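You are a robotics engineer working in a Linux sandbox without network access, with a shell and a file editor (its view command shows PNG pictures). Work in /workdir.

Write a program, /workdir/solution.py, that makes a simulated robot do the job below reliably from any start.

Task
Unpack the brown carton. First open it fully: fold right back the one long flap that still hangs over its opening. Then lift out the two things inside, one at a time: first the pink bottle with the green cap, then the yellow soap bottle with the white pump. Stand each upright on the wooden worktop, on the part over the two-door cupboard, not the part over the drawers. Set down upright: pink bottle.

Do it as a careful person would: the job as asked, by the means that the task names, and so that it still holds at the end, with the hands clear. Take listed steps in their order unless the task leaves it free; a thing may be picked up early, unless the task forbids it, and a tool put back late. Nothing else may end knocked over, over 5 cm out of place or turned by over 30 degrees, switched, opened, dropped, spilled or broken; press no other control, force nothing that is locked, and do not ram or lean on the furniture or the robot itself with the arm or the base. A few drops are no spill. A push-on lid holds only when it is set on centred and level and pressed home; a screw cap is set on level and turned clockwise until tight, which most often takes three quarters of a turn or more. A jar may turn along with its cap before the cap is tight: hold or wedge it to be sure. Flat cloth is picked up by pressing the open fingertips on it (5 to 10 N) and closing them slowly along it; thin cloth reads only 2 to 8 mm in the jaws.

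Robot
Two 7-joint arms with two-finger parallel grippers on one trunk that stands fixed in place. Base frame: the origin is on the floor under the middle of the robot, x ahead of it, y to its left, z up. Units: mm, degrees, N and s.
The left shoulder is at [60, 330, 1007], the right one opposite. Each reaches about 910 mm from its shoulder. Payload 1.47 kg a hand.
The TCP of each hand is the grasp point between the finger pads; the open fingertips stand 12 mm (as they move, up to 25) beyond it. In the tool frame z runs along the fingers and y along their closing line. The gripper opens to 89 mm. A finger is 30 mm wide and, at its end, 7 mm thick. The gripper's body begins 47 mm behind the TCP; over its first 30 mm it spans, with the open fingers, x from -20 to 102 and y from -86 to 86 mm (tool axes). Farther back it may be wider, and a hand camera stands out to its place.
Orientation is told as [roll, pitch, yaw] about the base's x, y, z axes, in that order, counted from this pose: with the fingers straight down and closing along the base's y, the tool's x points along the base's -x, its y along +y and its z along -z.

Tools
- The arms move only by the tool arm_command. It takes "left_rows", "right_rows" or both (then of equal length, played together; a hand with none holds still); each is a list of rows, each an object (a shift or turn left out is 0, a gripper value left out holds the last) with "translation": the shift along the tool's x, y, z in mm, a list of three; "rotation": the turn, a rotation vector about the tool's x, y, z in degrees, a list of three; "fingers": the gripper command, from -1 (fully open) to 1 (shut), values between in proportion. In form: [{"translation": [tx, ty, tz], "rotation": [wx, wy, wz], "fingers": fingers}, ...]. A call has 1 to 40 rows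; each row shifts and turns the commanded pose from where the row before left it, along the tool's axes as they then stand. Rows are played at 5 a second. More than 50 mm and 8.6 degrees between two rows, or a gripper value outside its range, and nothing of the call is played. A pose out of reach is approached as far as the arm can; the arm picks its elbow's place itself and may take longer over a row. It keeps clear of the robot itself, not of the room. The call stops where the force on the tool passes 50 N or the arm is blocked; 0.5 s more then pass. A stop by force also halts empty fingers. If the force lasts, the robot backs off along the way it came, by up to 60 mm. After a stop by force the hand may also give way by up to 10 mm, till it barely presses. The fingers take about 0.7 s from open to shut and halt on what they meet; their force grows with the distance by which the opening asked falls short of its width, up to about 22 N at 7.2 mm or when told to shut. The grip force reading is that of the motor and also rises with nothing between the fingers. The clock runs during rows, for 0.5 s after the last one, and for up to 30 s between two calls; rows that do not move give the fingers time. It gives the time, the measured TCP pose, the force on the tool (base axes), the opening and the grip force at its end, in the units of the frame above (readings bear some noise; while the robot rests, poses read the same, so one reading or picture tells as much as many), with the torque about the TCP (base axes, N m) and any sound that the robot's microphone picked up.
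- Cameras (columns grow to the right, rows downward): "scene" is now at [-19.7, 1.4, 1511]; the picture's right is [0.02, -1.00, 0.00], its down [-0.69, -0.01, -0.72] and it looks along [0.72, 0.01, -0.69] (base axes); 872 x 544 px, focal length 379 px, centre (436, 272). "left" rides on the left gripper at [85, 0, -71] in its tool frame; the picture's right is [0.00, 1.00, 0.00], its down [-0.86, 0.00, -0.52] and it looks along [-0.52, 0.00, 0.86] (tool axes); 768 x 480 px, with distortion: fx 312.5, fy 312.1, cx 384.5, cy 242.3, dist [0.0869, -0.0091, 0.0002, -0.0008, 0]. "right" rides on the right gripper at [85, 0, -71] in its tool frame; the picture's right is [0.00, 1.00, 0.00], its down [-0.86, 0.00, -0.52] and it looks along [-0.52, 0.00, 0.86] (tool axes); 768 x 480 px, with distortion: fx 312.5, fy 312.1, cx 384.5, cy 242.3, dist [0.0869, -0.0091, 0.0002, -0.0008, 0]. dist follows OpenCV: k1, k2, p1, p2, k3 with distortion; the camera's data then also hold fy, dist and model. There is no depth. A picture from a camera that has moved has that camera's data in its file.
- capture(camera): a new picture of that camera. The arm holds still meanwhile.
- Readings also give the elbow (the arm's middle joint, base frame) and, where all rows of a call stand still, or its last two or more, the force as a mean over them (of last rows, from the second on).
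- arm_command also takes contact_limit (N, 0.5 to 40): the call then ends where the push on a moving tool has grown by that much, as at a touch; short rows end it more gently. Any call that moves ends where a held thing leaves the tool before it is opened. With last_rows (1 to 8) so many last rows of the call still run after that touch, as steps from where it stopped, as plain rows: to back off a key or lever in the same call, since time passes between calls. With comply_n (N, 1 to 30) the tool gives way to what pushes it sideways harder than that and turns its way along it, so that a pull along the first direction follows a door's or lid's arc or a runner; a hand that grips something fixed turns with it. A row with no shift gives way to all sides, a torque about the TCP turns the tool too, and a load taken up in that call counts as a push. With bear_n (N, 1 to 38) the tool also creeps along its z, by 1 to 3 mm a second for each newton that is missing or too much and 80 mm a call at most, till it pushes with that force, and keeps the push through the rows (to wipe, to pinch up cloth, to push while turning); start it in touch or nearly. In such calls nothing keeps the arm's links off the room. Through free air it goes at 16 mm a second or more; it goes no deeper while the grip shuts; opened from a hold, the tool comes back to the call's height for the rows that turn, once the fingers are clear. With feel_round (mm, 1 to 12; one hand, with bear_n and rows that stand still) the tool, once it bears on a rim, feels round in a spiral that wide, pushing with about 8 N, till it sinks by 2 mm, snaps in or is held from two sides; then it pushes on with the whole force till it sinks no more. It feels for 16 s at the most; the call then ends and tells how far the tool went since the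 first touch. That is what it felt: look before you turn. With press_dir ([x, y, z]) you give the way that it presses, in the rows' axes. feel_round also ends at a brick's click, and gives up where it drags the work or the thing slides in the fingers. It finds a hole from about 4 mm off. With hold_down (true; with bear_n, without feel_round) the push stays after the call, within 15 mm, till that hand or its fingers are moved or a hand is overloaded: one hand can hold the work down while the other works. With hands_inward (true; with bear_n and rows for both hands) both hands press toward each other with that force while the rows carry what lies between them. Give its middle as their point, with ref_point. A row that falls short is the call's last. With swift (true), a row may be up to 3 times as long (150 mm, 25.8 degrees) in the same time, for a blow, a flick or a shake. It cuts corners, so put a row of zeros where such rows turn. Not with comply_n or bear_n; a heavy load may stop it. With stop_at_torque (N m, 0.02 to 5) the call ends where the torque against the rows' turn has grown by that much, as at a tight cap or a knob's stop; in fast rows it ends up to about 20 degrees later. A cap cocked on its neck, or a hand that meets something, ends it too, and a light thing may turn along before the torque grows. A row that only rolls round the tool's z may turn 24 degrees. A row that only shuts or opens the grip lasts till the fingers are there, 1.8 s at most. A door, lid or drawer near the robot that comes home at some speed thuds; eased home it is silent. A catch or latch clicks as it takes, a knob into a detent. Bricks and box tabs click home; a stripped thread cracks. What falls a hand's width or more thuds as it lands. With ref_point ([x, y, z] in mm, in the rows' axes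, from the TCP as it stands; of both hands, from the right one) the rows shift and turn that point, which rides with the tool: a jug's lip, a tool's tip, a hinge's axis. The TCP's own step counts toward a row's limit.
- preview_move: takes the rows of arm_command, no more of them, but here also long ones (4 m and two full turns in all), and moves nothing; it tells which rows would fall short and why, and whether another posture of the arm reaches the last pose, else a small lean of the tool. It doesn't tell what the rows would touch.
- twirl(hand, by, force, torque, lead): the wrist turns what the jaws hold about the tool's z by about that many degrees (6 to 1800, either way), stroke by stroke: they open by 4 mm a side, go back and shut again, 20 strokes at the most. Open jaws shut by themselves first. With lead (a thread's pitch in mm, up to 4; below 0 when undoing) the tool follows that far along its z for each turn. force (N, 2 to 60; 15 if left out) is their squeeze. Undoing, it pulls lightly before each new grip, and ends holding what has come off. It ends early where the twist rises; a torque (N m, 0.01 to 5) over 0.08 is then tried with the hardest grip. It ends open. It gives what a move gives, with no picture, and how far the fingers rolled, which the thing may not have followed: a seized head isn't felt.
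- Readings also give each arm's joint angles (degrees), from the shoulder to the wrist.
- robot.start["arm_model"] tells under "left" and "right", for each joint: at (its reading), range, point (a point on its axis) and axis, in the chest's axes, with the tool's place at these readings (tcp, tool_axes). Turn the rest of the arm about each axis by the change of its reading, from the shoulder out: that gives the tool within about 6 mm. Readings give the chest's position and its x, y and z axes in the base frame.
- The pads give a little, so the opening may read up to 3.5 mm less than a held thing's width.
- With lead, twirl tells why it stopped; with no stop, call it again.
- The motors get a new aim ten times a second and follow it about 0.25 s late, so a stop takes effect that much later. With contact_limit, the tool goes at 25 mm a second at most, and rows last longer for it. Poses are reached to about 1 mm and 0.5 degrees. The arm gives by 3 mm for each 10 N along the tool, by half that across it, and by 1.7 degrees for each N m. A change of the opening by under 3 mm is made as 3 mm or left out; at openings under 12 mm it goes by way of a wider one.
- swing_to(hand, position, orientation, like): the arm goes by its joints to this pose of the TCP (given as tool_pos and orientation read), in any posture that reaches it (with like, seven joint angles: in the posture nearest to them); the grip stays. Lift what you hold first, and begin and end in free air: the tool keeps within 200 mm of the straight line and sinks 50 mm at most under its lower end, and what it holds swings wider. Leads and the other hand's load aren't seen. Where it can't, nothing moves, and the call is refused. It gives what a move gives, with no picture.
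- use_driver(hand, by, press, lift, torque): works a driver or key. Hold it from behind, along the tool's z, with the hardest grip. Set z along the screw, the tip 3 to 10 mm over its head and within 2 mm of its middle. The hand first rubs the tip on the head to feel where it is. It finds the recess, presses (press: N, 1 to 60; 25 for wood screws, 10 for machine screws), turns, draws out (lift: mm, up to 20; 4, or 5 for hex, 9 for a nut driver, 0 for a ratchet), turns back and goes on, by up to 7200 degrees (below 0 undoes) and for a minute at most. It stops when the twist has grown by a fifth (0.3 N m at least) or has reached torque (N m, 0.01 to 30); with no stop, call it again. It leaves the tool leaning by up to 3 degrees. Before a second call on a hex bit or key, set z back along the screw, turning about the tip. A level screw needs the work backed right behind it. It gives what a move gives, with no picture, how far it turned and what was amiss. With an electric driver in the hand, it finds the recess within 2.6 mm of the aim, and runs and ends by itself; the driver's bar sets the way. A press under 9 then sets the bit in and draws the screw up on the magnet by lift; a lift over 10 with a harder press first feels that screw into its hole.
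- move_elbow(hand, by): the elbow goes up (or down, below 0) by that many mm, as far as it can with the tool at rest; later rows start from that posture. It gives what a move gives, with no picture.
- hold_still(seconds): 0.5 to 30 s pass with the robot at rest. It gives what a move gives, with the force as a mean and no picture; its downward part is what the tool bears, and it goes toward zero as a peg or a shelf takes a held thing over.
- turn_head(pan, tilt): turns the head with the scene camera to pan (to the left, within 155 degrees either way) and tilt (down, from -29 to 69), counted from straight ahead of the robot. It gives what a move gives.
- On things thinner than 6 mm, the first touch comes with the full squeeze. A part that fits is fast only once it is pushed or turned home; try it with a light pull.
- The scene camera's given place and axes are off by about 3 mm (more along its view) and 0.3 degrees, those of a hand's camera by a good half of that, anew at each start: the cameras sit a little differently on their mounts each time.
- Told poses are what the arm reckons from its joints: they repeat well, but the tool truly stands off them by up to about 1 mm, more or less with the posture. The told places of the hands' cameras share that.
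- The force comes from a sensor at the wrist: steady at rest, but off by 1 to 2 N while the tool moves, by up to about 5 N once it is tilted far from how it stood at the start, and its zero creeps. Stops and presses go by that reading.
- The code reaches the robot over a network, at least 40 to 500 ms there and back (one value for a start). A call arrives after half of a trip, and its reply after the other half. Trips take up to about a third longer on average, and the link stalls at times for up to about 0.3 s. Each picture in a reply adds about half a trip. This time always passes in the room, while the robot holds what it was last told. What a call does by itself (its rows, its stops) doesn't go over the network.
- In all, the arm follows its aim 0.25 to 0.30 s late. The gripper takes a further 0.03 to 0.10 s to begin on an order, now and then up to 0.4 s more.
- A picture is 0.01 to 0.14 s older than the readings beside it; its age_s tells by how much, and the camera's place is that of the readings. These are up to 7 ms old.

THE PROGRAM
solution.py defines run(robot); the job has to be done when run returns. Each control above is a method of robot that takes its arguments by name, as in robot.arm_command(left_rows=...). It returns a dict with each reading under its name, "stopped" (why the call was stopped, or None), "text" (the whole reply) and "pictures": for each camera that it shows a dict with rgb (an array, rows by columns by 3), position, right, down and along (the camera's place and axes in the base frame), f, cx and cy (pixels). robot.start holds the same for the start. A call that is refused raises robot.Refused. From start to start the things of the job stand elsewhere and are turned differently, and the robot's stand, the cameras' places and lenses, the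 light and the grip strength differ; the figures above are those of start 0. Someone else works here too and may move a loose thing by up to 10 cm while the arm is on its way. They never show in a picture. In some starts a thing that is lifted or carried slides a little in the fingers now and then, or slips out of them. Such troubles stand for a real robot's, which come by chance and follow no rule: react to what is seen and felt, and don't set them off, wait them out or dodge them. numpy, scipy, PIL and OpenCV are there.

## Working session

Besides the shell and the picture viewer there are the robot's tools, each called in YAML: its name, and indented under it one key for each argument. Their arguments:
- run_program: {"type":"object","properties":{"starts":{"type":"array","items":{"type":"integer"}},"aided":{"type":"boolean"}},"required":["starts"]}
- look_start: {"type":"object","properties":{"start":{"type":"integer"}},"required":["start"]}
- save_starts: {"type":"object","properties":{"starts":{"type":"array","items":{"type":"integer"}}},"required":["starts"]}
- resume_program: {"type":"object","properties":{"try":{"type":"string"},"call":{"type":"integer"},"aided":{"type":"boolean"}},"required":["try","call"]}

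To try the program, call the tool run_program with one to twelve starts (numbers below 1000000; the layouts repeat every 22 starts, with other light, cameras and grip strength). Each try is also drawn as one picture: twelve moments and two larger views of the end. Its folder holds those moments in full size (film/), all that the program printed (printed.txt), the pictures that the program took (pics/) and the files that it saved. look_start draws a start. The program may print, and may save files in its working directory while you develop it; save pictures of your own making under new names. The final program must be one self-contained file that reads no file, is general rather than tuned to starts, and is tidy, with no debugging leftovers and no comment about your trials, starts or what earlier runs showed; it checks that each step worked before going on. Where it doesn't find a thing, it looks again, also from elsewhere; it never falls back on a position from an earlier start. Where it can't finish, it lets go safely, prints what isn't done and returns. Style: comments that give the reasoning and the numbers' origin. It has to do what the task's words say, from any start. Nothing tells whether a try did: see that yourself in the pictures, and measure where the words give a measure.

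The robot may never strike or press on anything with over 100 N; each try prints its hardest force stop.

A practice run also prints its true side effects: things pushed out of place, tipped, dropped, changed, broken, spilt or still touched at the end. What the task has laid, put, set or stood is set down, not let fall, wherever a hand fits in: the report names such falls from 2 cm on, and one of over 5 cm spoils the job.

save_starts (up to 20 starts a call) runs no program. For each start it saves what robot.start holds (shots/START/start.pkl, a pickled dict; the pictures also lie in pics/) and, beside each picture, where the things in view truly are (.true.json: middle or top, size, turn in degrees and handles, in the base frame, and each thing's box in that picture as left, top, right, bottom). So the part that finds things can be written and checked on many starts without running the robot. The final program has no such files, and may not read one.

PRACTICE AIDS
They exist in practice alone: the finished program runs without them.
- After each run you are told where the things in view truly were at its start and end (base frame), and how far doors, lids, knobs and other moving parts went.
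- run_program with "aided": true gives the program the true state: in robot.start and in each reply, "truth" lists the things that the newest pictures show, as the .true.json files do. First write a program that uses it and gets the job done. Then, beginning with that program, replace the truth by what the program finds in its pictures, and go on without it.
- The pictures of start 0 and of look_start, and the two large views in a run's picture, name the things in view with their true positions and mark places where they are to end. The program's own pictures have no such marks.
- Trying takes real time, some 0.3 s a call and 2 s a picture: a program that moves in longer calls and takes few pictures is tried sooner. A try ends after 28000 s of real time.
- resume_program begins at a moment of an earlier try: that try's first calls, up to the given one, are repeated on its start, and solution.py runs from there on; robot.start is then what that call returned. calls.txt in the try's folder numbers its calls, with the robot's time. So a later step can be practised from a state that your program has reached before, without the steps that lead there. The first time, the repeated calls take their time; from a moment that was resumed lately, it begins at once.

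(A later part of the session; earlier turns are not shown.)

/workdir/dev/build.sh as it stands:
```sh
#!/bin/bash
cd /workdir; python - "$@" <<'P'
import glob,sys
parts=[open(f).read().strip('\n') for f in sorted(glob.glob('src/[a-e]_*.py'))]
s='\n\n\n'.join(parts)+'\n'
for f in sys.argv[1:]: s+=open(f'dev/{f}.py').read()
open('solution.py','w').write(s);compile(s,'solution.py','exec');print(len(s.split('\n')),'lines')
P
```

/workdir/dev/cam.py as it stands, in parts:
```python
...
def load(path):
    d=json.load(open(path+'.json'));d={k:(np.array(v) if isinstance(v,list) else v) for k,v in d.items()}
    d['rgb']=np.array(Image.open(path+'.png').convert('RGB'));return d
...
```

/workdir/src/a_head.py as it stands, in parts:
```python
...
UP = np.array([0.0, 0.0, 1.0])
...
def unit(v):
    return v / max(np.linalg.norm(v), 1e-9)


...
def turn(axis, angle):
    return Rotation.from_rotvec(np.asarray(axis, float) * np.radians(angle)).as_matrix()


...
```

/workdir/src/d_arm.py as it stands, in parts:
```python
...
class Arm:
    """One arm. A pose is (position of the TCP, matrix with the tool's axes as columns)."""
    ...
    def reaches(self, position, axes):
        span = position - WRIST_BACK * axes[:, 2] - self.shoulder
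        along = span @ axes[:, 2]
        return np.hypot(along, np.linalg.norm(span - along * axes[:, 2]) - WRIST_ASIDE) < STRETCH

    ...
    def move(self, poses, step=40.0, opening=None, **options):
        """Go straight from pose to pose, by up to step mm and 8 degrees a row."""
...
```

```bash
cd /workdir && ls runs | tr '\n' ' '; echo; ls runs/009_start103 runs/009_start103/film; cut -c1-230 runs/009_start103/log.txt | tail -60
```

```text
003_start0 004_start0 005_start0 006_start11 006_start18 006_start21 006_start9 007_start1 007_start10 007_start12 007_start2 007_start3 007_start4 007_start5 007_start6 007_start7 007_start8 008_start11 008_start21 008_start7 009_start100 009_start101 009_start102 009_start103 009_start104 009_start105 009_start106 009_start107 009_start108 009_start109 
runs/009_start103:
calls.txt
film
film.png
log.txt
pics
printed.txt
solution.py

runs/009_start103/film:
00_0s.png
01_14s.png
02_28s.png
03_38s.png
04_55s.png
05_66s.png
06_79s.png
07_83s.png
08_101s.png
09_122s.png
10_138s.png
11_159s.png
lift<unpack r 11 t 98.4 [594.1, -102.3, 1245.3] [2.9, 16.8, -128.6] F [0.0, -0.7, -0.6] op 0.0 q [ 23  20  -4  50   8  95 -30] stopped in row 11 (right hand): the held thing left the tool; the commanded pose is now the measured on
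set_opening<release r 2 t 100.7 [593.8, -102.4, 1244.6] [2.9, 16.9, -128.6] F [-0.2, -1.2, -0.3] op 42.0 q [ 23  19  -4  50   8  95 -30] 
back_off<release r 4 t 102.0 [585.1, -109.6, 1278.7] [2.9, 16.9, -128.6] F [0.0, -1.0, -0.2] op 42.0 q [ 21  28  -3  28   9 107 -29] 
look_inside<reach_for r 5 t 104.1 [582.2, -127.5, 1201.5] [0.1, 50.0, -129.6] F [0.2, -1.4, -0.7] op 42.0 q [ 20 -12  -6 110  39  45 -56] 
look_inside<reach_for capture {'camera': 'right'}
     carton_quality [576.2 -48.4 871.1  -6.1 170. ] 0.99 0.01s
look_inside<reach_for r 4 t 106.2 [505.2, -120.1, 1200.2] [0.2, 49.9, -161.0] F [-0.8, -1.7, -2.1] op 42.0 q [  0 -31  22 129  14  31  -3] 
look_inside<reach_for capture {'camera': 'right'}
     carton_quality [577.1 -49.  871.1  -6.3 170. ] 0.99 0.00s
     fit_top [538.6 -64.7 876.1] yaw 66.8 0.92 0.08s
     plan_grasp [ 538.5  -62.5 1023.9] heading 94 tilt 12 gap -1.5 0.18s
reach_for<unpack r 11 t 109.8 [540.1, -74.4, 1083.6] [-0.1, 12.0, -86.4] F [0.2, -0.2, 0.6] op 42.0 q [ 17  10   7  88  10  79 -72] 
reach_for<unpack capture {'camera': 'right'}
     fit_top [537.5 -65.8 876.1] yaw 67.7 0.92 0.02s
     fit_top [538.  -65.1 876.1] yaw 67.8 0.90 0.03s
     plan_place [ 580.  -326.   871.1] yaw -29 room 60 0.31s
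take<unpack r 7 t 113.7 [539.2, -64.9, 1031.9] [-0.1, 12.1, -86.0] F [1.0, -0.3, 0.5] op 42.0 q [ 17  10   8  96  10  70 -72] stopped in row 7 (right hand): the force on the tool changed by as much as was asked; the commanded pose
set_opening<release r 2 t 114.8 [538.1, -64.8, 1032.4] [-0.1, 12.1, -86.0] F [1.2, -0.7, 1.0] op 42.0 q [ 17  10   8  96  11  70 -72] 
back_off<release r 4 t 116.3 [538.5, -80.0, 1100.5] [0.0, 12.1, -86.0] F [0.4, -0.4, 0.2] op 42.0 q [ 16   9   8  86  10  81 -72] 
look_inside<reach_for r 8 t 119.4 [545.0, -124.5, 1201.5] [0.3, 50.0, -136.3] F [0.2, -1.6, -0.5] op 42.0 q [ 11 -20   6 120  36  39 -47] 
look_inside<reach_for capture {'camera': 'right'}
     carton_quality [576.4 -48.9 871.1  -6.3 170. ] 0.98 0.00s
     fit_top [537.3 -64.8 876.1] yaw 67.8 0.91 0.08s
     plan_grasp [ 537.4  -62.6 1023.9] heading 88 tilt 12 gap -1.5 0.10s
reach_for<unpack r 8 t 122.3 [536.3, -74.5, 1084.1] [-0.2, 12.1, -92.2] F [0.2, -0.8, 0.7] op 42.0 q [ 16   8   9  90  10  77 -65] 
reach_for<unpack capture {'camera': 'right'}
     fit_top [537.6 -65.8 876.1] yaw 68.2 0.92 0.03s
     fit_top [537.6 -65.2 876.1] yaw 67.5 0.91 0.05s
     plan_place [ 580.  -326.   871.1] yaw -29 room 60 0.41s
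take<unpack r 7 t 126.2 [537.1, -65.5, 1036.0] [-0.3, 12.1, -92.2] F [1.1, -0.1, 1.7] op 42.0 q [ 16   9   9  97  10  69 -66] stopped in row 7 (right hand): the force on the tool changed by as much as was asked; the commanded pose
set_opening<release r 2 t 127.3 [537.1, -65.5, 1035.9] [-0.3, 12.1, -92.3] F [0.8, -0.2, 1.9] op 42.0 q [ 16   9   9  97  10  69 -66] 
back_off<release r 4 t 128.8 [537.2, -80.6, 1104.0] [0.1, 12.0, -92.2] F [0.6, -0.3, 0.3] op 42.0 q [ 15   8   9  87  10  80 -66] 
look_inside<reach_for r 8 t 131.2 [543.3, -126.1, 1200.7] [-0.4, 50.1, -136.6] F [0.5, -1.6, -0.7] op 42.0 q [ 10 -20   6 120  37  40 -48] 
look_inside<reach_for capture {'camera': 'right'}
     carton_quality [576.5 -48.9 871.1  -6.3 170. ] 0.98 0.00s
     fit_top [537.6 -64.8 876.1] yaw 67.2 0.93 0.08s
     plan_grasp [ 537.7  -62.7 1023.9] heading 87 tilt 12 gap -1.5 0.09s
reach_for<unpack r 8 t 134.8 [536.8, -74.2, 1082.4] [0.0, 11.8, -92.9] F [0.3, -0.5, 0.1] op 42.0 q [ 15   8   9  91   9  76 -64] 
reach_for<unpack capture {'camera': 'right'}
     fit_top [537.5 -65.6 876.1] yaw 68.2 0.92 0.02s
     fit_top [537.6 -65.  876.1] yaw 67.2 0.91 0.04s
     plan_place [ 580.  -326.   871.1] yaw -29 room 60 0.31s
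take<unpack r 6 t 138.5 [537.6, -65.6, 1035.5] [-0.1, 11.8, -92.9] F [1.2, -0.6, 0.8] op 42.0 q [ 16   8  10  97  10  69 -65] stopped in row 6 (right hand): the force on the tool changed by as much as was asked; the commanded pose
set_opening<release r 2 t 139.6 [537.4, -65.6, 1035.7] [0.0, 11.8, -92.9] F [1.2, -0.6, 0.7] op 42.0 q [ 16   8  10  97  10  69 -65] 
back_off<release r 4 t 141.1 [536.3, -81.0, 1104.1] [0.0, 11.8, -92.9] F [0.2, -0.6, 0.3] op 42.0 q [ 15   8   9  87   9  80 -64] 
look_inside<reach_for r 8 t 144.2 [544.1, -124.4, 1200.7] [-0.1, 50.1, -136.2] F [0.0, -1.8, -0.6] op 42.0 q [ 10 -20   6 120  37  40 -48] 
look_inside<reach_for capture {'camera': 'right'}
     carton_quality [576.2 -48.9 871.1  -6.3 170. ] 0.98 0.00s
     fit_top [537.5 -65.  876.1] yaw 67.1 0.92 0.07s
     plan_grasp [ 537.6  -62.8 1023.9] heading 87 tilt 12 gap -1.5 0.09s
reach_for<unpack r 8 t 147.9 [537.1, -75.3, 1082.8] [-0.1, 12.1, -93.1] F [0.0, -0.3, 0.5] op 42.0 q [ 15   8  10  91  10  76 -65] 
reach_for<unpack capture {'camera': 'right'}
     fit_top [537.3 -65.7 876.1] yaw 67.2 0.92 0.03s
     fit_top [537.4 -65.1 876.1] yaw 67.3 0.91 0.04s
     plan_place [ 580.  -326.   871.1] yaw -29 room 60 0.36s
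take<unpack r 7 t 151.8 [537.2, -65.6, 1035.8] [-0.2, 12.1, -92.6] F [1.1, -0.3, 1.3] op 42.0 q [ 15   8  10  97  10  69 -65] stopped in row 7 (right hand): the force on the tool changed by as much as was asked; the commanded pose
set_opening<release r 2 t 152.9 [537.2, -65.8, 1035.8] [-0.2, 12.1, -92.7] F [0.8, -0.1, 1.4] op 42.0 q [ 15   8  10  98  10  69 -65] 
back_off<release r 4 t 154.4 [536.7, -80.4, 1103.8] [0.1, 12.2, -92.8] F [1.0, -0.5, 0.2] op 42.0 q [ 14   8  10  88  10  80 -65] 
rest<let_go l 2 t 155.6 [329.0, 399.8, 1250.3] [-0.2, 29.9, 179.9] F [0.1, -0.4, 0.0] op 84.0 q [ -7 -52  -6 120   1  83 -12] 
rest<let_go r 15 t 159.3 [328.9, -400.0, 1249.9] [0.1, 29.9, -180.0] F [-0.6, -1.2, -1.5] op 42.0 q [-13 -52  -4 120   5  83 -16] 
```

```bash
cd /workdir && cut -c1-230 runs/009_start103/log.txt | head -75 | tail -52; cat runs/009_start103/printed.txt
```

```text
rest<open_carton r 12 t 37.3 [329.8, -400.1, 1250.9] [-0.1, 30.0, -180.0] F [-0.5, -1.1, -1.5] op 88.8 q [ -9 -52  -6 120   2  83 -14] 
head_views<open_carton capture {'camera': 'scene'}
     fit_flap [607.9 -49.3 871.1   0.3 171. ] 0.04s
head_views<survey capture {'camera': 'scene'}
     carton_quality [608.1 -49.7 871.1  -0.3 170. ] 0.95 0.00s
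     front_edge [512.0, 0.0] 0.06s
     cupboard_span [-386.  493.] 0.01s
look_inside<reach_for l 12 t 41.5 [584.5, 30.4, 1200.0] [0.1, 49.8, 127.7] F [-0.8, -0.6, 0.3] op 70.0 q [ 28  -5  -3 105  34  39 -47] 
look_inside<reach_for capture {'camera': 'left'}
     carton_quality [611.2 -51.6 871.1  -0.4 170. ] 0.98 0.00s
     fit_top [609.5  -2.7 876.1] yaw 0.2 0.95 0.03s
     plan_grasp [ 602.5    6.2 1075.8] heading -52 tilt 35 gap 18.1 0.17s
reach_for<unpack l 2 t 43.3 [581.5, 32.9, 1125.0] [-0.1, 35.0, 128.4] F [-0.6, -0.6, 0.0] op 70.0 q [ 27   1  -2 103  20  46 -36] 
reach_for<unpack capture {'camera': 'left'}
     fit_top [609.2  -2.4 876.1] yaw 0.5 0.95 0.01s
     fit_top [609.4  -2.6 876.1] yaw 1.1 0.95 0.02s
     plan_place [588.  354.  871.1] yaw 31 room 62 0.54s
take<unpack l 6 t 47.4 [602.2, 6.6, 1076.7] [0.0, 35.0, 127.9] F [-0.8, -0.6, 0.5] op 70.0 q [ 28   7  -1 103  22  39 -38] 
set_opening<take l 2 t 48.9 [602.4, 6.8, 1077.0] [0.0, 35.1, 128.0] F [-0.6, -0.6, 0.3] op 40.8 q [ 28   7  -1 103  22  39 -38] 
lift<unpack l 11 t 50.6 [602.1, 7.0, 1154.6] [-0.1, 34.9, 128.0] F [-0.4, -0.6, 0.1] op 0.0 q [ 28   7  -1  91  18  51 -33] stopped in row 5 (left hand): the held thing left the tool; the commanded pose is now the measured one
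set_opening<release l 2 t 52.3 [602.2, 7.3, 1154.8] [-0.1, 35.1, 128.0] F [-0.6, -0.5, 0.5] op 70.0 q [ 28   7  -1  92  19  51 -33] 
back_off<release l 4 t 53.8 [577.4, 39.0, 1211.7] [-0.1, 35.1, 128.0] F [-0.6, -0.6, 0.0] op 70.0 q [ 26   1  -2  89  18  59 -33] 
look_inside<reach_for l 2 t 55.1 [587.6, 28.1, 1201.2] [0.1, 49.8, 127.5] F [-1.0, -0.6, 0.4] op 70.0 q [ 27  -4  -2 104  34  39 -47] 
look_inside<reach_for capture {'camera': 'left'}
     carton_quality [611.5 -51.6 871.1  -0.6 170. ] 0.98 0.00s
     fit_top [609.1  -2.8 876.1] yaw -2.9 0.95 0.03s
     plan_grasp [ 602.5    6.5 1075.8] heading -55 tilt 35 gap 19.2 0.17s
reach_for<unpack l 2 t 56.8 [582.7, 35.4, 1125.7] [-0.4, 35.2, 125.1] F [-0.8, -0.5, 0.8] op 70.0 q [ 26   1  -1 102  23  47 -42] 
reach_for<unpack capture {'camera': 'left'}
     fit_top [608.3  -2.4 876.1] yaw 0.3 0.94 0.01s
     fit_top [608.6  -2.5 876.1] yaw -0.5 0.94 0.02s
     plan_place [588.  354.  871.1] yaw 31 room 62 0.58s
take<unpack l 7 t 60.9 [601.9, 6.0, 1074.5] [0.2, 34.8, 125.3] F [-1.1, -0.6, 0.4] op 70.0 q [ 27   8   0 102  24  41 -42] 
set_opening<take l 2 t 62.6 [601.8, 6.1, 1074.3] [0.2, 34.8, 125.3] F [-0.5, -0.6, 0.5] op 40.8 q [ 27   8   0 102  24  41 -42] 
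lift<unpack l 11 t 65.5 [602.6, 6.2, 1292.0] [0.2, 34.7, 125.5] F [-0.6, -0.7, -3.0] op 40.4 q [ 25  19   0  51  17  80 -28] 
see_hold<lift capture {'camera': 'scene'}
     fit_held [3.76, -0.13, 0.84] 0.02s
carry<carry_over l 16 t 69.8 [579.4, 357.6, 1291.3] [0.8, 34.9, 156.8] F [-0.5, -1.4, -3.0] op 40.4 q [  6  -7 -16  84  18  74 -34] 
see_hold<deliver capture {'camera': 'scene'}
     fit_held [2.15, 0.65, 0.82] 0.02s
carry<set_down l 8 t 72.5 [577.7, 359.1, 1109.0] [0.0, 34.8, 156.8] F [-0.5, -0.7, -3.0] op 40.4 q [ 11 -15 -18 121  18  44 -41] 
see_hold<set_down capture {'camera': 'scene'}
     fit_held [2.33, 0.11, 0.83] 0.02s
set_down<deliver l 28 t 77.4 [578.5, 357.2, 1072.4] [0.0, 34.8, 156.7] F [-0.4, -0.7, -2.0] op 40.4 q [ 12 -14 -18 126  20  38 -43] stopped in row 19 (left hand): the force on the tool changed by as much as was asked; the commande
set_opening<release l 2 t 78.9 [578.9, 357.2, 1072.3] [-0.1, 34.9, 156.7] F [-0.4, -0.8, 0.0] op 84.0 q [ 12 -14 -18 126  21  38 -44] 
back_off<release l 4 t 80.4 [541.7, 373.5, 1129.8] [-0.1, 35.0, 156.7] F [-0.3, -0.6, 0.0] op 84.0 q [  9 -22 -18 124  16  48 -40] 
rest<deliver l 8 t 82.7 [330.9, 399.8, 1249.4] [0.4, 29.9, -179.6] F [0.4, -0.5, -0.3] op 84.0 q [ -7 -52  -7 120   1  82 -12] 
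head_views<<genexpr> capture {'camera': 'scene'}
     stands True 0.01s
head_views<survey capture {'camera': 'scene'}
     carton_quality [608.1 -49.8 871.1  -0.3 170. ] 0.95 0.00s
     front_edge [512.0, 0.0] 0.06s
The pink bottle slipped out of the fingers; taking it again.
The soap bottle slipped out of the fingers; taking it again.
Stopped, as the soap bottle can't be got out of the carton. Not done: stand the soap bottle on the worktop.
```

View /workdir/runs/009_start103/film.png

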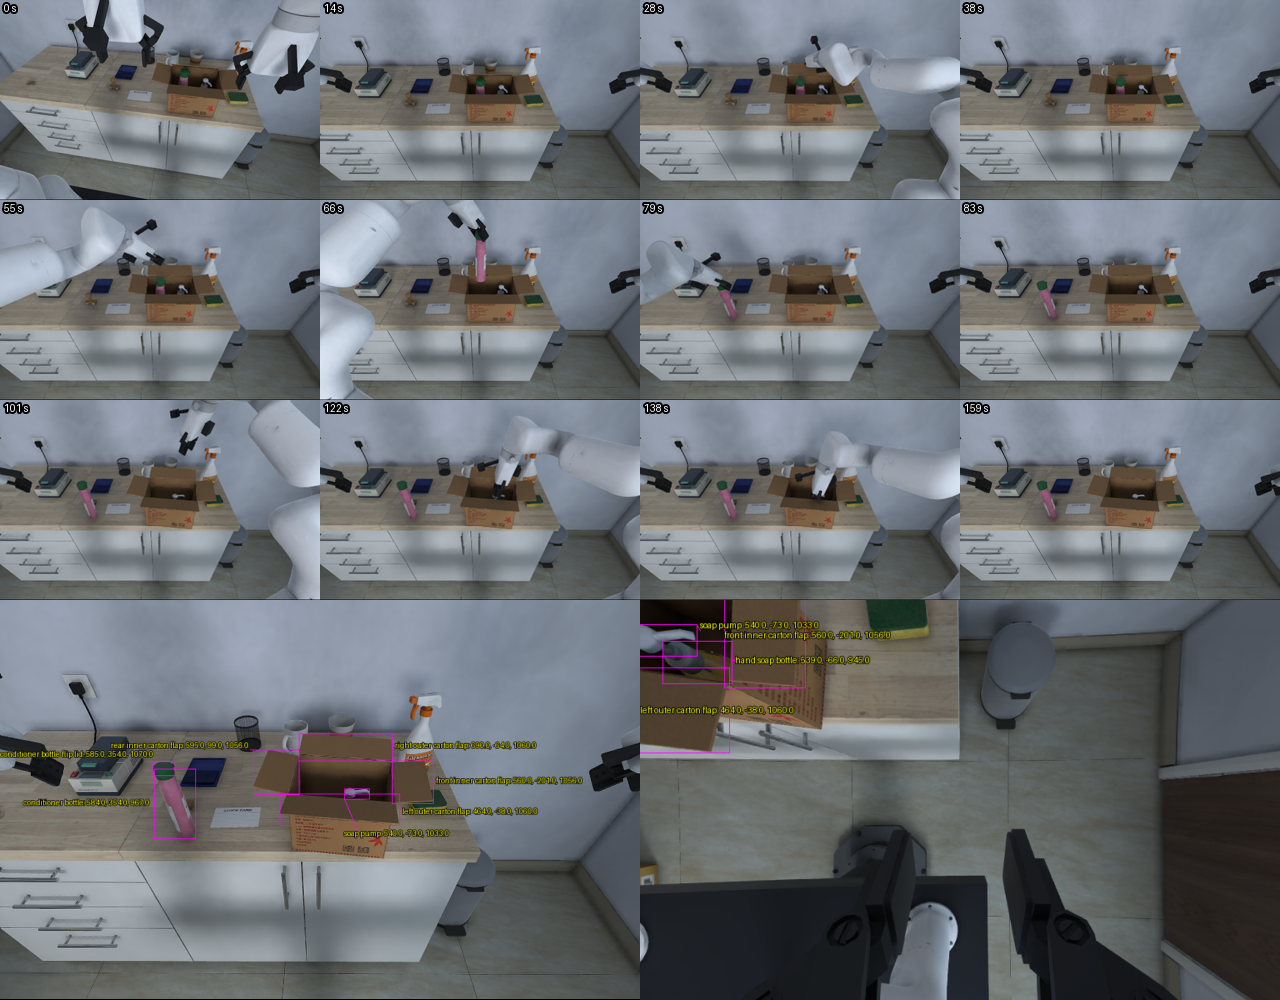

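```bash
cd /workdir && cut -c1-160 runs/009_start103/calls.txt | sed -n 48,64p; ls runs/009_start103/pics | tr '\n' ' '; echo; grep -n -E 'lift<|take<' runs/009_start10{3,5,8,9}/log.txt | cut -c1-250
```

```text
48 83.2 s capture
49 87.0 s arm_command
50 87.2 s capture
51 90.3 s arm_command
52 90.5 s capture
53 94.1 s arm_command
54 95.4 s arm_command
55 98.4 s arm_command
56 100.7 s arm_command
57 102.0 s arm_command
58 104.1 s arm_command
59 104.3 s capture
60 106.2 s arm_command
61 106.4 s capture
62 109.8 s arm_command
63 109.9 s capture
64 113.7 s arm_command
000_left.json 000_left.png 000_right.json 000_right.png 000_scene.json 000_scene.png 010_scene.json 010_scene.png 012_right.json 012_right.png 015_right.json 015_right.png 023_right.json 023_right.png 025_scene.json 025_scene.png 026_scene.json 026_scene.png 028_left.json 028_left.png 031_left.json 031_left.png 040_left.json 040_left.png 042_left.json 042_left.png 047_scene.json 047_scene.png 049_scene.json 049_scene.png 051_scene.json 051_scene.png 057_scene.json 057_scene.png 058_scene.json 058_scene.png 060_right.json 060_right.png 063_right.json 063_right.png 072_right.json 072_right.png 075_right.json 075_right.png 077_right.json 077_right.png 083_right.json 083_right.png 086_right.json 086_right.png 092_right.json 092_right.png 094_right.json 094_right.png 100_right.json 100_right.png 103_right.json 103_right.png 
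runs/009_start103/log.txt:41:take<unpack l 6 t 47.4 [602.2, 6.6, 1076.7] [0.0, 35.0, 127.9] F [-0.8, -0.6, 0.5] op 70.0 q [ 28   7  -1 103  22  39 -38] 
runs/009_start103/log.txt:43:lift<unpack l 11 t 50.6 [602.1, 7.0, 1154.6] [-0.1, 34.9, 128.0] F [-0.4, -0.6, 0.1] op 0.0 q [ 28   7  -1  91  18  51 -33] stopped in row 5 (left hand): the held thing left the tool; the commanded pose is now the measure
runs/009_start103/log.txt:56:take<unpack l 7 t 60.9 [601.9, 6.0, 1074.5] [0.2, 34.8, 125.3] F [-1.1, -0.6, 0.4] op 70.0 q [ 27   8   0 102  24  41 -42] 
runs/009_start103/log.txt:58:lift<unpack l 11 t 65.5 [602.6, 6.2, 1292.0] [0.2, 34.7, 125.5] F [-0.6, -0.7, -3.0] op 40.4 q [ 25  19   0  51  17  80 -28] 
runs/009_start103/log.txt:87:take<unpack r 7 t 94.1 [607.7, -95.7, 1024.5] [0.0, 11.8, -129.3] F [-0.2, -0.7, -0.1] op 42.4 q [ 25  15  -5  92   8  63 -33] 
runs/009_start103/log.txt:89:lift<unpack r 11 t 98.4 [594.1, -102.3, 1245.3] [2.9, 16.8, -128.6] F [0.0, -0.7, -0.6] op 0.0 q [ 23  20  -4  50   8  95 -30] stopped in row 11 (right hand): the held thing left the tool; the commanded pose is now the me
runs/009_start103/log.txt:105:take<unpack r 7 t 113.7 [539.2, -64.9, 1031.9] [-0.1, 12.1, -86.0] F [1.0, -0.3, 0.5] op 42.0 q [ 17  10   8  96  10  70 -72] stopped in row 7 (right hand): the force on the tool changed by as much as was asked; the comm
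runs/009_start103/log.txt:118:take<unpack r 7 t 126.2 [537.1, -65.5, 1036.0] [-0.3, 12.1, -92.2] F [1.1, -0.1, 1.7] op 42.0 q [ 16   9   9  97  10  69 -66] stopped in row 7 (right hand): the force on the tool changed by as much as was asked; the comm
runs/009_start103/log.txt:131:take<unpack r 6 t 138.5 [537.6, -65.6, 1035.5] [-0.1, 11.8, -92.9] F [1.2, -0.6, 0.8] op 42.0 q [ 16   8  10  97  10  69 -65] stopped in row 6 (right hand): the force on the tool changed by as much as was asked; the comm
runs/009_start103/log.txt:144:take<unpack r 7 t 151.8 [537.2, -65.6, 1035.8] [-0.2, 12.1, -92.6] F [1.1, -0.3, 1.3] op 42.0 q [ 15   8  10  97  10  69 -65] stopped in row 7 (right hand): the force on the tool changed by as much as was asked; the comm
runs/009_start105/log.txt:41:take<unpack l 7 t 45.9 [692.8, -41.9, 1070.6] [-0.1, 34.8, 125.8] F [-0.4, -1.7, 0.7] op 69.9 q [ 40  31 -20  72  34  51 -43] 
runs/009_start105/log.txt:43:lift<unpack l 11 t 50.3 [664.2, -24.2, 1290.5] [-5.1, 43.9, 122.4] F [-0.9, -2.4, -2.0] op 40.5 q [ 35  28 -18  46  30  69 -35] 
runs/009_start108/log.txt:41:take<unpack l 6 t 54.0 [659.3, 8.3, 1076.4] [-0.2, 35.0, 126.2] F [0.1, 0.3, -0.2] op 70.0 q [ 27  18  -3  89  25  45 -43] 
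runs/009_start108/log.txt:43:lift<unpack l 11 t 58.9 [644.0, 17.2, 1296.0] [-2.7, 39.4, 124.8] F [-0.1, 0.1, -3.6] op 40.7 q [ 24  23  -3  48  20  74 -32] 
runs/009_start108/log.txt:72:take<unpack r 6 t 90.8 [669.3, -96.9, 1024.2] [0.0, 12.2, -129.3] F [0.2, 0.3, 0.4] op 42.5 q [ 21  28  -2  74   8  69 -34] 
runs/009_start108/log.txt:74:lift<unpack r 11 t 95.6 [640.7, -108.4, 1248.3] [6.4, 22.3, -127.1] F [-0.1, -0.2, -2.9] op 30.4 q [ 19  23  -1  46   8  88 -33] 
runs/009_start109/log.txt:41:take<unpack l 6 t 45.5 [751.4, 6.3, 1077.0] [0.1, 35.2, 129.0] F [0.3, -0.2, 0.0] op 70.0 q [ 22  39  -2  57  22  55 -38] 
runs/009_start109/log.txt:43:lift<unpack l 11 t 49.6 [707.5, 27.7, 1294.6] [-8.8, 47.6, 123.0] F [0.5, -0.2, -3.2] op 40.3 q [ 20  27   0  48  21  62 -36] 
runs/009_start109/log.txt:72:take<unpack r 6 t 77.2 [760.8, -99.5, 1025.3] [0.0, 22.0, -129.7] F [0.1, 0.1, -0.3] op 42.2 q [ 22  45 -15  50  25  70 -43] 
runs/009_start109/log.txt:74:lift<unpack r 11 t 81.8 [722.5, -112.7, 1243.8] [10.0, 35.0, -125.1] F [0.2, -0.3, -0.5] op 0.0 q [ 21  30 -14  46  23  73 -41] stopped in row 11 (right hand): the held thing left the tool; the commanded pose is now the m
runs/009_start109/log.txt:87:take<unpack r 6 t 90.4 [719.2, -146.1, 1074.5] [0.3, 14.2, -130.8] F [0.0, -0.1, 0.1] op 42.2 q [ 19  38 -13  50  17  82 -40] stopped in row 2 (right hand): the force on the tool changed by as much as was asked; the comma
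runs/009_start109/log.txt:100:take<unpack r 7 t 99.0 [719.4, -148.5, 1075.9] [-0.2, 13.9, -130.1] F [0.4, 0.0, 0.1] op 42.2 q [ 18  40 -13  47  17  84 -41] stopped in row 2 (right hand): the force on the tool changed by as much as was asked; the comm
runs/009_start109/log.txt:113:take<unpack r 6 t 109.0 [723.7, -140.1, 1039.5] [-0.1, 14.1, -130.1] F [0.3, 0.2, 0.6] op 42.2 q [ 16  38  -6  56  13  76 -40] stopped in row 6 (right hand): the force on the tool changed by as much as was asked; the com
runs/009_start109/log.txt:126:take<unpack r 6 t 119.1 [725.9, -140.4, 1039.4] [0.2, 14.2, -130.6] F [0.5, 0.4, 0.1] op 42.2 q [ 15  38  -4  55  11  76 -38] stopped in row 6 (right hand): the force on the tool changed by as much as was asked; the comm
```

```bash
cd /workdir && cut -c1-250 runs/009_start105/log.txt | tail -32; grep -h -E 'left the tool' runs/00[67]*/log.txt runs/00[67]*/printed.txt | cut -c1-250 | head
```

```text
measure_carton<open_carton capture {'camera': 'right'}
     carton_quality [696.3 -99.6 869.4   0.1 170. ] 0.99 0.00s
rest<open_carton r 12 t 34.7 [330.2, -400.2, 1249.9] [0.0, 30.2, -179.8] F [1.0, -0.3, -1.6] op 88.8 q [ 13 -55 -13 120 -12  84   1] 
head_views<open_carton capture {'camera': 'scene'}
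     fit_flap [696.3 -99.6 869.4   0.1 168. ] 0.04s
head_views<survey capture {'camera': 'scene'}
     carton_quality [696.3 -99.5 869.4   0.  170. ] 0.95 0.00s
     front_edge [512.0, 0.0] 0.05s
     cupboard_span [-452.  448.] 0.01s
look_inside<reach_for l 14 t 39.5 [672.6, -18.5, 1200.1] [0.0, 50.1, 128.2] F [-0.9, -2.6, 0.8] op 69.9 q [ 39  16 -17  80  38  44 -46] 
look_inside<reach_for capture {'camera': 'left'}
     carton_quality [ 699.4 -100.9  869.4    0.2  170. ] 0.99 0.00s
     fit_top [698.5 -51.1 874.4] yaw -2.1 0.96 0.03s
     plan_grasp [ 691.9  -41.9 1074.1] heading -54 tilt 35 gap 18.3 0.16s
reach_for<unpack l 2 t 40.9 [670.8, -13.4, 1125.4] [-0.2, 35.0, 125.8] F [-0.4, -1.1, 1.4] op 69.9 q [ 41  24 -22  74  32  56 -42] 
reach_for<unpack capture {'camera': 'left'}
     fit_top [698.4 -50.3 874.4] yaw -1.0 0.95 0.01s
     fit_top [698.5 -50.7 874.4] yaw 0.6 0.94 0.02s
     plan_place [588.  304.  869.4] yaw 27 room 61 0.84s
take<unpack l 7 t 45.9 [692.8, -41.9, 1070.6] [-0.1, 34.8, 125.8] F [-0.4, -1.7, 0.7] op 69.9 q [ 40  31 -20  72  34  51 -43] 
set_opening<take l 2 t 47.3 [692.5, -42.2, 1070.7] [-0.2, 34.8, 125.7] F [-0.8, -1.7, 0.9] op 40.5 q [ 40  31 -20  72  34  51 -43] 
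lift<unpack l 11 t 50.3 [664.2, -24.2, 1290.5] [-5.1, 43.9, 122.4] F [-0.9, -2.4, -2.0] op 40.5 q [ 35  28 -18  46  30  69 -35] 
see_hold<lift capture {'camera': 'scene'}
     fit_held [-2.89, -1.31, 0.82] 0.01s
carry<carry_over l 16 t 54.3 [578.8, 308.7, 1288.4] [-0.2, 34.8, 152.6] F [-0.5, -1.5, -3.1] op 40.5 q [ 33 -10 -32  86  11  72 -29] 
see_hold<deliver capture {'camera': 'scene'}
     fit_held [-3.83, -2.82, 0.79] 0.02s
carry<set_down l 8 t 56.5 [579.6, 309.7, 1126.3] [-0.2, 35.0, 152.5] F [-0.6, -1.3, 0.4] op 0.0 q [ 31 -17 -30 119  10  45 -33] stopped in row 8 (left hand): the held thing left the tool; the commanded pose is now the measured one
set_opening<release l 2 t 58.1 [579.4, 309.7, 1126.5] [-0.2, 35.0, 152.5] F [-0.6, -1.2, 0.2] op 69.9 q [ 31 -17 -30 119  10  45 -33] 
back_off<release l 4 t 59.5 [543.8, 327.9, 1183.6] [-0.2, 35.0, 152.5] F [-0.7, -1.3, 0.2] op 69.9 q [ 28 -24 -28 115   6  55 -30] 
rest<let_go l 7 t 61.5 [329.7, 400.1, 1249.8] [-0.2, 30.0, 179.9] F [-0.2, -0.3, -0.6] op 69.9 q [  7 -54 -11 120  -8  83  -3] 
rest<let_go r 2 t 62.5 [329.6, -400.1, 1250.0] [0.1, 30.2, -179.8] F [0.6, -0.7, -1.0] op 88.8 q [ 13 -55 -13 120 -12  84   1] 
 left t 47.8 p [723.1, 87.8, 1169.8] err [  26.4   -9.6 -117.2] o [0.0, 34.8, 130.4] F [-0.2, -0.3, 0.1] M [-0.01, 0.0, 0.07] op 0.0 22.2 q [15.9, 27.7, -2.5, 58.9, 22.7, 65.6, -39.9] stop stopped in row 5 (left hand): the held thing left the tool; t
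 right t 87.9 p [668.3, -148.1, 1102.9] err [  24.6    7.6 -135. ] o [0.2, 12.1, -130.0] F [0.4, 0.3, -0.5] M [-0.04, 0.05, 0.0] op 0.0 22.2 q [36.1, 29.5, -35.2, 62.1, 24.8, 84.2, -44.7] stop stopped in row 4 (right hand): the held thing left the to
 right t 73.4 p [675.1, -54.0, 1117.7] err [  25.   11. -121.] o [2.2, 16.4, -129.2] F [0.1, -0.1, 0.1] M [0.01, 0.02, 0.0] op 0.0 20.3 q [30.2, 32.9, -14.7, 52.4, 14.9, 80.5, -32.2] stop stopped in row 5 (right hand): the held thing left the tool; t
```

```bash
cd /workdir && cp solution.py dev/solution_009.py && python - <<'P'
import json
d=json.load(open('shots/0/pics/000_scene.true.json')) if __import__('os').path.exists('shots/0/pics/000_scene.true.json') else None
import glob
f=glob.glob('shots/0/**/*.true.json',recursive=True);print(f)
d=json.load(open(f[0]))
print(type(d)); 
for t in (d if isinstance(d,list) else d.get('things',d)): 
    print(json.dumps(t)[:300])
P
cat dev/sh.py | head -30
```

```text
['shots/0/pics/000_scene.true.json', 'shots/0/pics/000_right.true.json', 'shots/0/pics/000_left.true.json']
<class 'dict'>
{"name": "right outer carton flap", "centre": [664.0, -100.0, 1076.0], "handles": [[635.0, -100.0, 1096.0]], "moves": "turns", "axis": [0.0, 1.0, 0.0], "pivot": [694.0, -100.0, 1054.0], "now": 35.0, "shut_open": [0.0, 170.0], "box": [437, 195, 552, 199]}
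{"name": "conditioner bottle", "centre": [618.0, -50.0, 972.0], "size": [76.0, 44.0, 195.0], "yaw": 0.0, "tilt": 0, "foot_top_z": [875.0, 1070.0], "box": [456, 214, 478, 242]}
{"name": "hand soap bottle", "centre": [618.0, -150.0, 945.0], "size": [92.0, 62.0, 140.0], "yaw": 0.0, "tilt": 0, "foot_top_z": [875.0, 1015.0], "box": [504, 232, 521, 243]}
{"name": "left outer carton flap", "centre": [504.0, -100.0, 1060.0], "handles": [[470.0, -100.0, 1067.0]], "moves": "turns", "axis": [0.0, -1.0, 0.0], "pivot": [541.0, -100.0, 1054.0], "now": 170.0, "shut_open": [0.0, 170.0], "box": [435, 242, 567, 266]}
{"name": "rear inner carton flap", "centre": [618.0, 51.0, 1056.0], "handles": [[618.0, 86.0, 1062.0]], "moves": "turns", "axis": [-1.0, 0.0, 0.0], "pivot": [618.0, 14.0, 1050.0], "now": 170.0, "shut_open": [0.0, 170.0], "box": [397, 195, 437, 243]}
{"name": "conditioner bottle flip lid", "centre": [618.0, -50.0, 1075.0], "handles": [[618.0, -73.0, 1071.0]], "moves": "turns", "axis": [-1.0, 0.0, 0.0], "pivot": [618.0, -30.0, 1071.0], "now": -0.0, "shut_open": [0.0, 150.0], "box": [458, 203, 481, 219]}
{"name": "soap pump", "centre": [612.0, -154.0, 1033.0], "handles": [[618.0, -150.0, 1043.0]], "moves": "slides", "axis": [0.0, 0.0, -1.0], "now": -0.0, "shut_open": [0.0, 13.0], "box": [510, 221, 531, 240]}
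{"name": "front inner carton flap", "centre": [618.0, -251.0, 1056.0], "handles": [[618.0, -286.0, 1062.0]], "moves": "turns", "axis": [1.0, 0.0, 0.0], "pivot": [618.0, -214.0, 1050.0], "now": 170.0, "shut_open": [0.0, 170.0], "box": [546, 197, 597, 244]}
import pickle,cv2,glob,numpy as np
def shot(f):
    d=pickle.load(open(f,'rb'));c=d['pic'];c['rgb']=cv2.imdecode(c.pop('png'),1);return d
def shots(pat): return [shot(f) for f in sorted(glob.glob('/workdir/runs/'+pat))]
```

```bash
cd /workdir && cat > dev/replay1.py <<'P'

# ---- dev: lift in steps, with the truth ----
def run(robot):
    np.set_printoptions(precision=1, suppress=True, linewidth=250)
    rd = dict(robot.start)
    rd.setdefault("chest position", [0, 0, 1007])
    arm = Arm(robot, rd, "right")
    def tr(name="hand soap bottle"):
        r = robot.capture(camera="scene")
        t = r["truth"]; t = t["things"] if isinstance(t, dict) else t
        o = [x for x in t if x["name"] == name]
        if not o:
            r = robot.capture(camera="right"); t = r["truth"]; t = t["things"] if isinstance(t, dict) else t
            o = [x for x in t if x["name"] == name]
        return o and (o[0]["centre"], o[0]["yaw"], o[0]["tilt"])
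    print(rd["time_s"], arm.position, arm.opening, tr())
    for k in range(9):
        s = arm.move([(arm.position + 22 * UP, arm.axes)])
        print(rd["time_s"], arm.position, arm.opening, rd["right_force"], tr(), s)
P
dev/build.sh replay1
```

```text
1235 lines
```

resume_program:
  try: "009_start103"
  call: 54
  aided: true

```text
start 103: the program ran to its end; ended at 109 s after 19 calls; force stops 0; side effects: soap pump is still touched; picture: runs/010_start103/film.png
truly, at the start (base frame, mm): right outer carton flap middle [654.0, -50.0, 1076.0], turned to 35.0 degrees (shut 0.0, open 170.0); conditioner bottle middle [608.0, 0.0, 972.0], turned 0.0 degrees; hand soap bottle middle [608.0, -100.0, 945.0], turned 0.0 degrees; left outer carton flap middle [494.0, -50.0, 1060.0], turned to 170.0 degrees (shut 0.0, open 170.0); front inner carton flap middle [608.0, -201.0, 1056.0], turned to 170.0 degrees (shut 0.0, open 170.0); soap pump middle [602.0, -104.0, 1033.0], slid to -0.0 (shut 0.0, open 13.0); conditioner bottle flip lid middle [608.0, 0.0, 1075.0], turned to -0.0 degrees (shut 0.0, open 150.0); rear inner carton flap middle [608.0, 101.0, 1056.0], turned to 170.0 degrees (shut 0.0, open 170.0); printed carton middle [608.0, -50.0, 961.0], turned 0.0 degrees
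truly, at the end (base frame, mm): right outer carton flap middle [722.0, -50.0, 1060.0], turned to 170.0 degrees (shut 0.0, open 170.0); conditioner bottle middle [584.0, 354.0, 967.0], turned 34.0 degrees; hand soap bottle middle [608.0, -98.0, 1110.0], turned 3.0 degrees; soap pump middle [602.0, -103.0, 1198.0], slid to -0.0 (shut 0.0, open 13.0); front inner carton flap middle [608.0, -201.0, 1056.0], turned to 170.0 degrees (shut 0.0, open 170.0); left outer carton flap middle [494.0, -50.0, 1060.0], turned to 170.0 degrees (shut 0.0, open 170.0); rear inner carton flap middle [608.0, 101.0, 1056.0], turned to 170.0 degrees (shut 0.0, open 170.0); spray bottle trigger middle [816.0, -255.0, 1095.0], turned to -0.0 degrees (shut 0.0, open 20.0); printed carton middle [608.0, -50.0, 961.0], turned 0.0 degrees; conditioner bottle flip lid middle [585.0, 354.0, 1070.0], turned to -0.0 degrees (shut 0.0, open 150.0); spray bottle middle [828.0, -290.0, 1005.0], turned -70.0 degrees; sponge middle [678.0, -300.0, 886.0]
truly, parts that move: right outer carton flap turns from 0 (shut) to 170 (open) degrees: 35 at the start, 35 to 170 on the way, 170 at the end; left outer carton flap turns from 0 (shut) to 170 (open) degrees: 170 at the start, 170 to 170 on the way, 170 at the end; front inner carton flap turns from 0 (shut) to 170 (open) degrees: 170 at the start, 170 to 170 on the way, 170 at the end; soap pump slides from 0 (shut) to 13 (open) mm: -0 at the start, -0 to -0 on the way, -0 at the end; conditioner bottle flip lid turns from 0 (shut) to 150 (open) degrees: -0 at the start, -0 to -0 on the way, -0 at the end; rear inner carton flap turns from 0 (shut) to 170 (open) degrees: 170 at the start, 170 to 170 on the way, 170 at the end; spray bottle trigger turns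 from 0 (shut) to 20 (open) degrees: -0 at the start, -0 to -0 on the way, -0 at the end; print key slides from 0 (shut) to 2 (open) mm: -0 at the start, -0 to -0 on the way, -0 at the end
95.4 [ 608.5  -95.9 1024.6] 30.4 ([608.0, -100.0, 945.0], 0.0, 0)
96.7 [ 608.1  -96.5 1046.1] 30.4 [0.3, -0.4, -0.9] ([608.0, -99.0, 945.0], 1.0, 0) None
98.7 [ 608.7  -95.5 1067.1] 24.4 [-0.1, -0.8, -3.6] ([608.0, -98.0, 966.0], 1.0, 0) None
100.0 [ 607.8  -96.4 1089.1] 24.4 [0.0, -0.2, -3.3] ([608.0, -99.0, 988.0], 1.0, 0) None
101.2 [ 608.4  -96.5 1109.4] 24.4 [0.2, -0.5, -4.2] ([609.0, -99.0, 1006.0], 2.0, 1) None
102.6 [ 608.1  -96.4 1132.4] 24.8 [-0.2, -0.7, -3.4] ([608.0, -99.0, 1027.0], 2.0, 1) None
103.8 [ 607.8  -96.2 1153.9] 24.8 [0.2, -0.3, -4.1] ([608.0, -98.0, 1049.0], 2.0, 1) None
105.0 [ 607.8  -96.2 1174.8] 24.8 [0.2, -0.8, -4.2] ([607.0, -98.0, 1067.0], 3.0, 0) None
107.0 [ 608.2  -96.3 1198.4] 24.8 [-0.1, -0.9, -3.6] ([608.0, -98.0, 1088.0], 3.0, 0) None
108.4 [ 608.2  -97.  1219.8] 24.8 [-0.1, -0.7, -3.4] ([608.0, -98.0, 1110.0], 3.0, 1) None
```

```bash
cd /workdir && cat > dev/replay1.py <<'P'

# ---- dev: lift in steps, with the truth ----
def run(robot):
    np.set_printoptions(precision=1, suppress=True, linewidth=250)
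    rd = dict(robot.start)
    rd.setdefault("chest position", [0, 0, 1007])
    hand = "left" if 35 < rd["left_opening"] < 45 else "right"
    name = "conditioner bottle" if hand == "left" else "hand soap bottle"
    arm = Arm(robot, rd, hand)
    def tr():
        for cam in ("scene", hand):
            t = robot.capture(camera=cam)["truth"]; t = t["things"] if isinstance(t, dict) else t
            o = [x for x in t if x["name"] == name]
            if o: return (np.array(o[0]["centre"]) - arm.position) @ arm.axes, o[0]["centre"], o[0]["yaw"], o[0]["tilt"]
    print(rd["time_s"], arm.position, arm.opening, tr())
    for k in range(10):
        p = arm.position + 20 * UP; a = arm.axes
        while not arm.reaches(p, a): p = p - 2 * unit((p - arm.shoulder) * (1, 1, 0)); a = turn(unit(np.cross(p - arm.shoulder, UP)), 0.6) @ a
        s = arm.move([(p, a)])
        print(rd["time_s"], arm.position, arm.opening, rd[hand + "_force"], tr(), s)
P
dev/build.sh replay1; grep -n 'arm_command' runs/009_start109/calls.txt | sed -n 28,36p;  grep -c . runs/009_start109/calls.txt; grep -E 'set_opening<take' runs/009_start10[59]/log.txt | cut -c1-120; sed -n 26,36p runs/009_start105/calls.txt
```

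```text
1236 lines
44:44 77.2 s arm_command
45:45 79.1 s arm_command
46:46 81.8 s arm_command
47:47 83.2 s arm_command
48:48 84.5 s arm_command
49:49 85.9 s arm_command
51:51 88.2 s arm_command
53:53 90.4 s arm_command
54:54 91.4 s arm_command
78
runs/009_start105/log.txt:set_opening<take l 2 t 47.3 [692.5, -42.2, 1070.7] [-0.2, 34.8, 125.7] F [-0.8, -1.7, 0.9] op 
runs/009_start109/log.txt:set_opening<take l 2 t 46.8 [751.6, 6.7, 1077.7] [0.0, 34.8, 129.3] F [0.2, 0.1, 0.0] op 40.3 
runs/009_start109/log.txt:set_opening<take r 2 t 79.1 [761.0, -99.6, 1026.2] [0.0, 22.0, -129.7] F [-0.4, 0.3, -0.1] op 
26 45.9 s arm_command
27 47.3 s arm_command
28 50.3 s arm_command
29 50.4 s capture
30 54.3 s arm_command
31 54.4 s capture
32 56.5 s arm_command
33 58.1 s arm_command
34 59.5 s arm_command
35 61.5 s arm_command
36 62.5 s arm_command
```

resume_program:
  try: "009_start109"
  call: 45
  aided: true

```text
start 109: the program ran to its end; ended at 90 s after 21 calls; force stops 0; side effects: soap pump is still touched; picture: runs/011_start109/film.png
truly, at the start (base frame, mm): right outer carton flap middle [805.0, -50.0, 1076.0], turned to 35.0 degrees (shut 0.0, open 170.0); conditioner bottle middle [759.0, 0.0, 972.0], turned 0.0 degrees; hand soap bottle middle [759.0, -100.0, 945.0], turned 0.0 degrees; left outer carton flap middle [645.0, -50.0, 1060.0], turned to 170.0 degrees (shut 0.0, open 170.0)
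truly, at the end (base frame, mm): right outer carton flap middle [873.0, -50.0, 1060.0], turned to 170.0 degrees (shut 0.0, open 170.0); conditioner bottle middle [590.0, 352.0, 967.0], turned 30.0 degrees; supply cupboard worktop top [798.0, 50.0, 870.0], turned -90.0 degrees; hand soap bottle middle [736.0, -110.0, 1124.0], turned 2.0 degrees; soap pump middle [716.0, -116.0, 1209.0], slid to -0.0 (shut 0.0, open 13.0); left outer carton flap middle [645.0, -50.0, 1060.0], turned to 170.0 degrees (shut 0.0, open 170.0); front inner carton flap middle [759.0, -201.0, 1056.0], turned to 170.0 degrees (shut 0.0, open 170.0); rear inner carton flap middle [759.0, 101.0, 1056.0], turned to 170.0 degrees (shut 0.0, open 170.0); printed carton middle [759.0, -50.0, 961.0], turned 0.0 degrees; spray bottle trigger middle [967.0, -255.0, 1095.0], turned to -0.0 degrees (shut 0.0, open 20.0); conditioner bottle flip lid middle [590.0, 351.0, 1070.0], turned to -0.0 degrees (shut 0.0, open 150.0); paper cup middle [970.0, -70.0, 926.0], turned 0.0 degrees; sponge middle [829.0, -300.0, 886.0]; spray bottle middle [979.0, -290.0, 1005.0], turned -70.0 degrees; mug middle [950.0, 90.0, 917.0], turned 150.0 degrees
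truly, parts that move: right outer carton flap turns from 0 (shut) to 170 (open) degrees: 35 at the start, 35 to 170 on the way, 170 at the end; left outer carton flap turns from 0 (shut) to 170 (open) degrees: 170 at the start, 170 to 170 on the way, 170 at the end; conditioner bottle flip lid turns from 0 (shut) to 150 (open) degrees: -0 at the start, -0 to 0.1 on the way, -0 at the end; soap pump slides from 0 (shut) to 13 (open) mm: -0 at the start, -0 to -0 on the way, -0 at the end; front inner carton flap turns from 0 (shut) to 170 (open) degrees: 170 at the start, 170 to 170 on the way, 170 at the end; rear inner carton flap turns from 0 (shut) to 170 (open) degrees: 170 at the start, 170 to 170 on the way, 170 at the end; print key slides from 0 (shut) to 2 (open) mm: -0 at the start, -0 to -0 on the way, -0 at the end; ink pad lid turns from 0 (shut) to 180 (open) degrees: 180 at the start, 180 to 180 on the way, 180 at the end
79.1 [ 760.8  -99.6 1026.2] 30.7 (array([-31.8,  -1.1,  74.7]), [759.0, -100.0, 945.0], 0.0, 0)
80.0 [ 759.1 -100.1 1046.3] 30.7 [0.6, 0.4, -1.1] (array([-39. ,  -0.3,  93.5]), [759.0, -101.0, 945.0], 1.0, 0) None
81.0 [ 755.9 -101.8 1065.7] 24.4 [0.4, 0.1, -3.0] (array([-37.6,  -0. ,  91.3]), [758.0, -101.0, 967.0], 1.0, 1) None
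81.9 [ 752.2 -102.9 1083. ] 24.4 [0.4, 0.2, -4.9] (array([-38.3,  -0.6,  91.3]), [755.0, -102.0, 984.0], 1.0, 2) None
82.9 [ 747.3 -103.5 1101.6] 24.4 [-0.2, 0.1, -5.4] (array([-37.5,  -0. ,  91.4]), [753.0, -102.0, 1003.0], 1.0, 3) None
84.5 [ 743.9 -105.  1124.6] 24.4 [0.0, 0.1, -3.4] (array([-41.1,  -0.7,  93.1]), [750.0, -104.0, 1023.0], 2.0, 4) None
85.4 [ 739.8 -105.7 1142.2] 24.4 [0.7, -0.4, -5.0] (array([-40.9,  -0.6,  92.9]), [748.0, -104.0, 1041.0], 2.0, 5) None
87.0 [ 735.5 -107.7 1165.8] 24.4 [0.0, 0.0, -3.3] (array([-40.9,  -0.6,  92.8]), [746.0, -105.0, 1065.0], 2.0, 6) None
88.0 [ 730.  -109.1 1184.8] 24.4 [-0.2, -0.2, -3.0] (array([-40.8,  -0.5,  92.1]), [743.0, -106.0, 1085.0], 2.0, 8) None
88.9 [ 725.  -111.4 1203.3] 24.4 [0.1, -0.3, -4.4] (array([-41.4,  -1.3,  92.7]), [740.0, -107.0, 1103.0], 2.0, 9) None
89.8 [ 719.4 -112.4 1223.1] 24.4 [0.7, 0.3, -4.8] (array([-44.9,  -1. ,  92.1]), [736.0, -110.0, 1122.0], 2.0, 10) None
```

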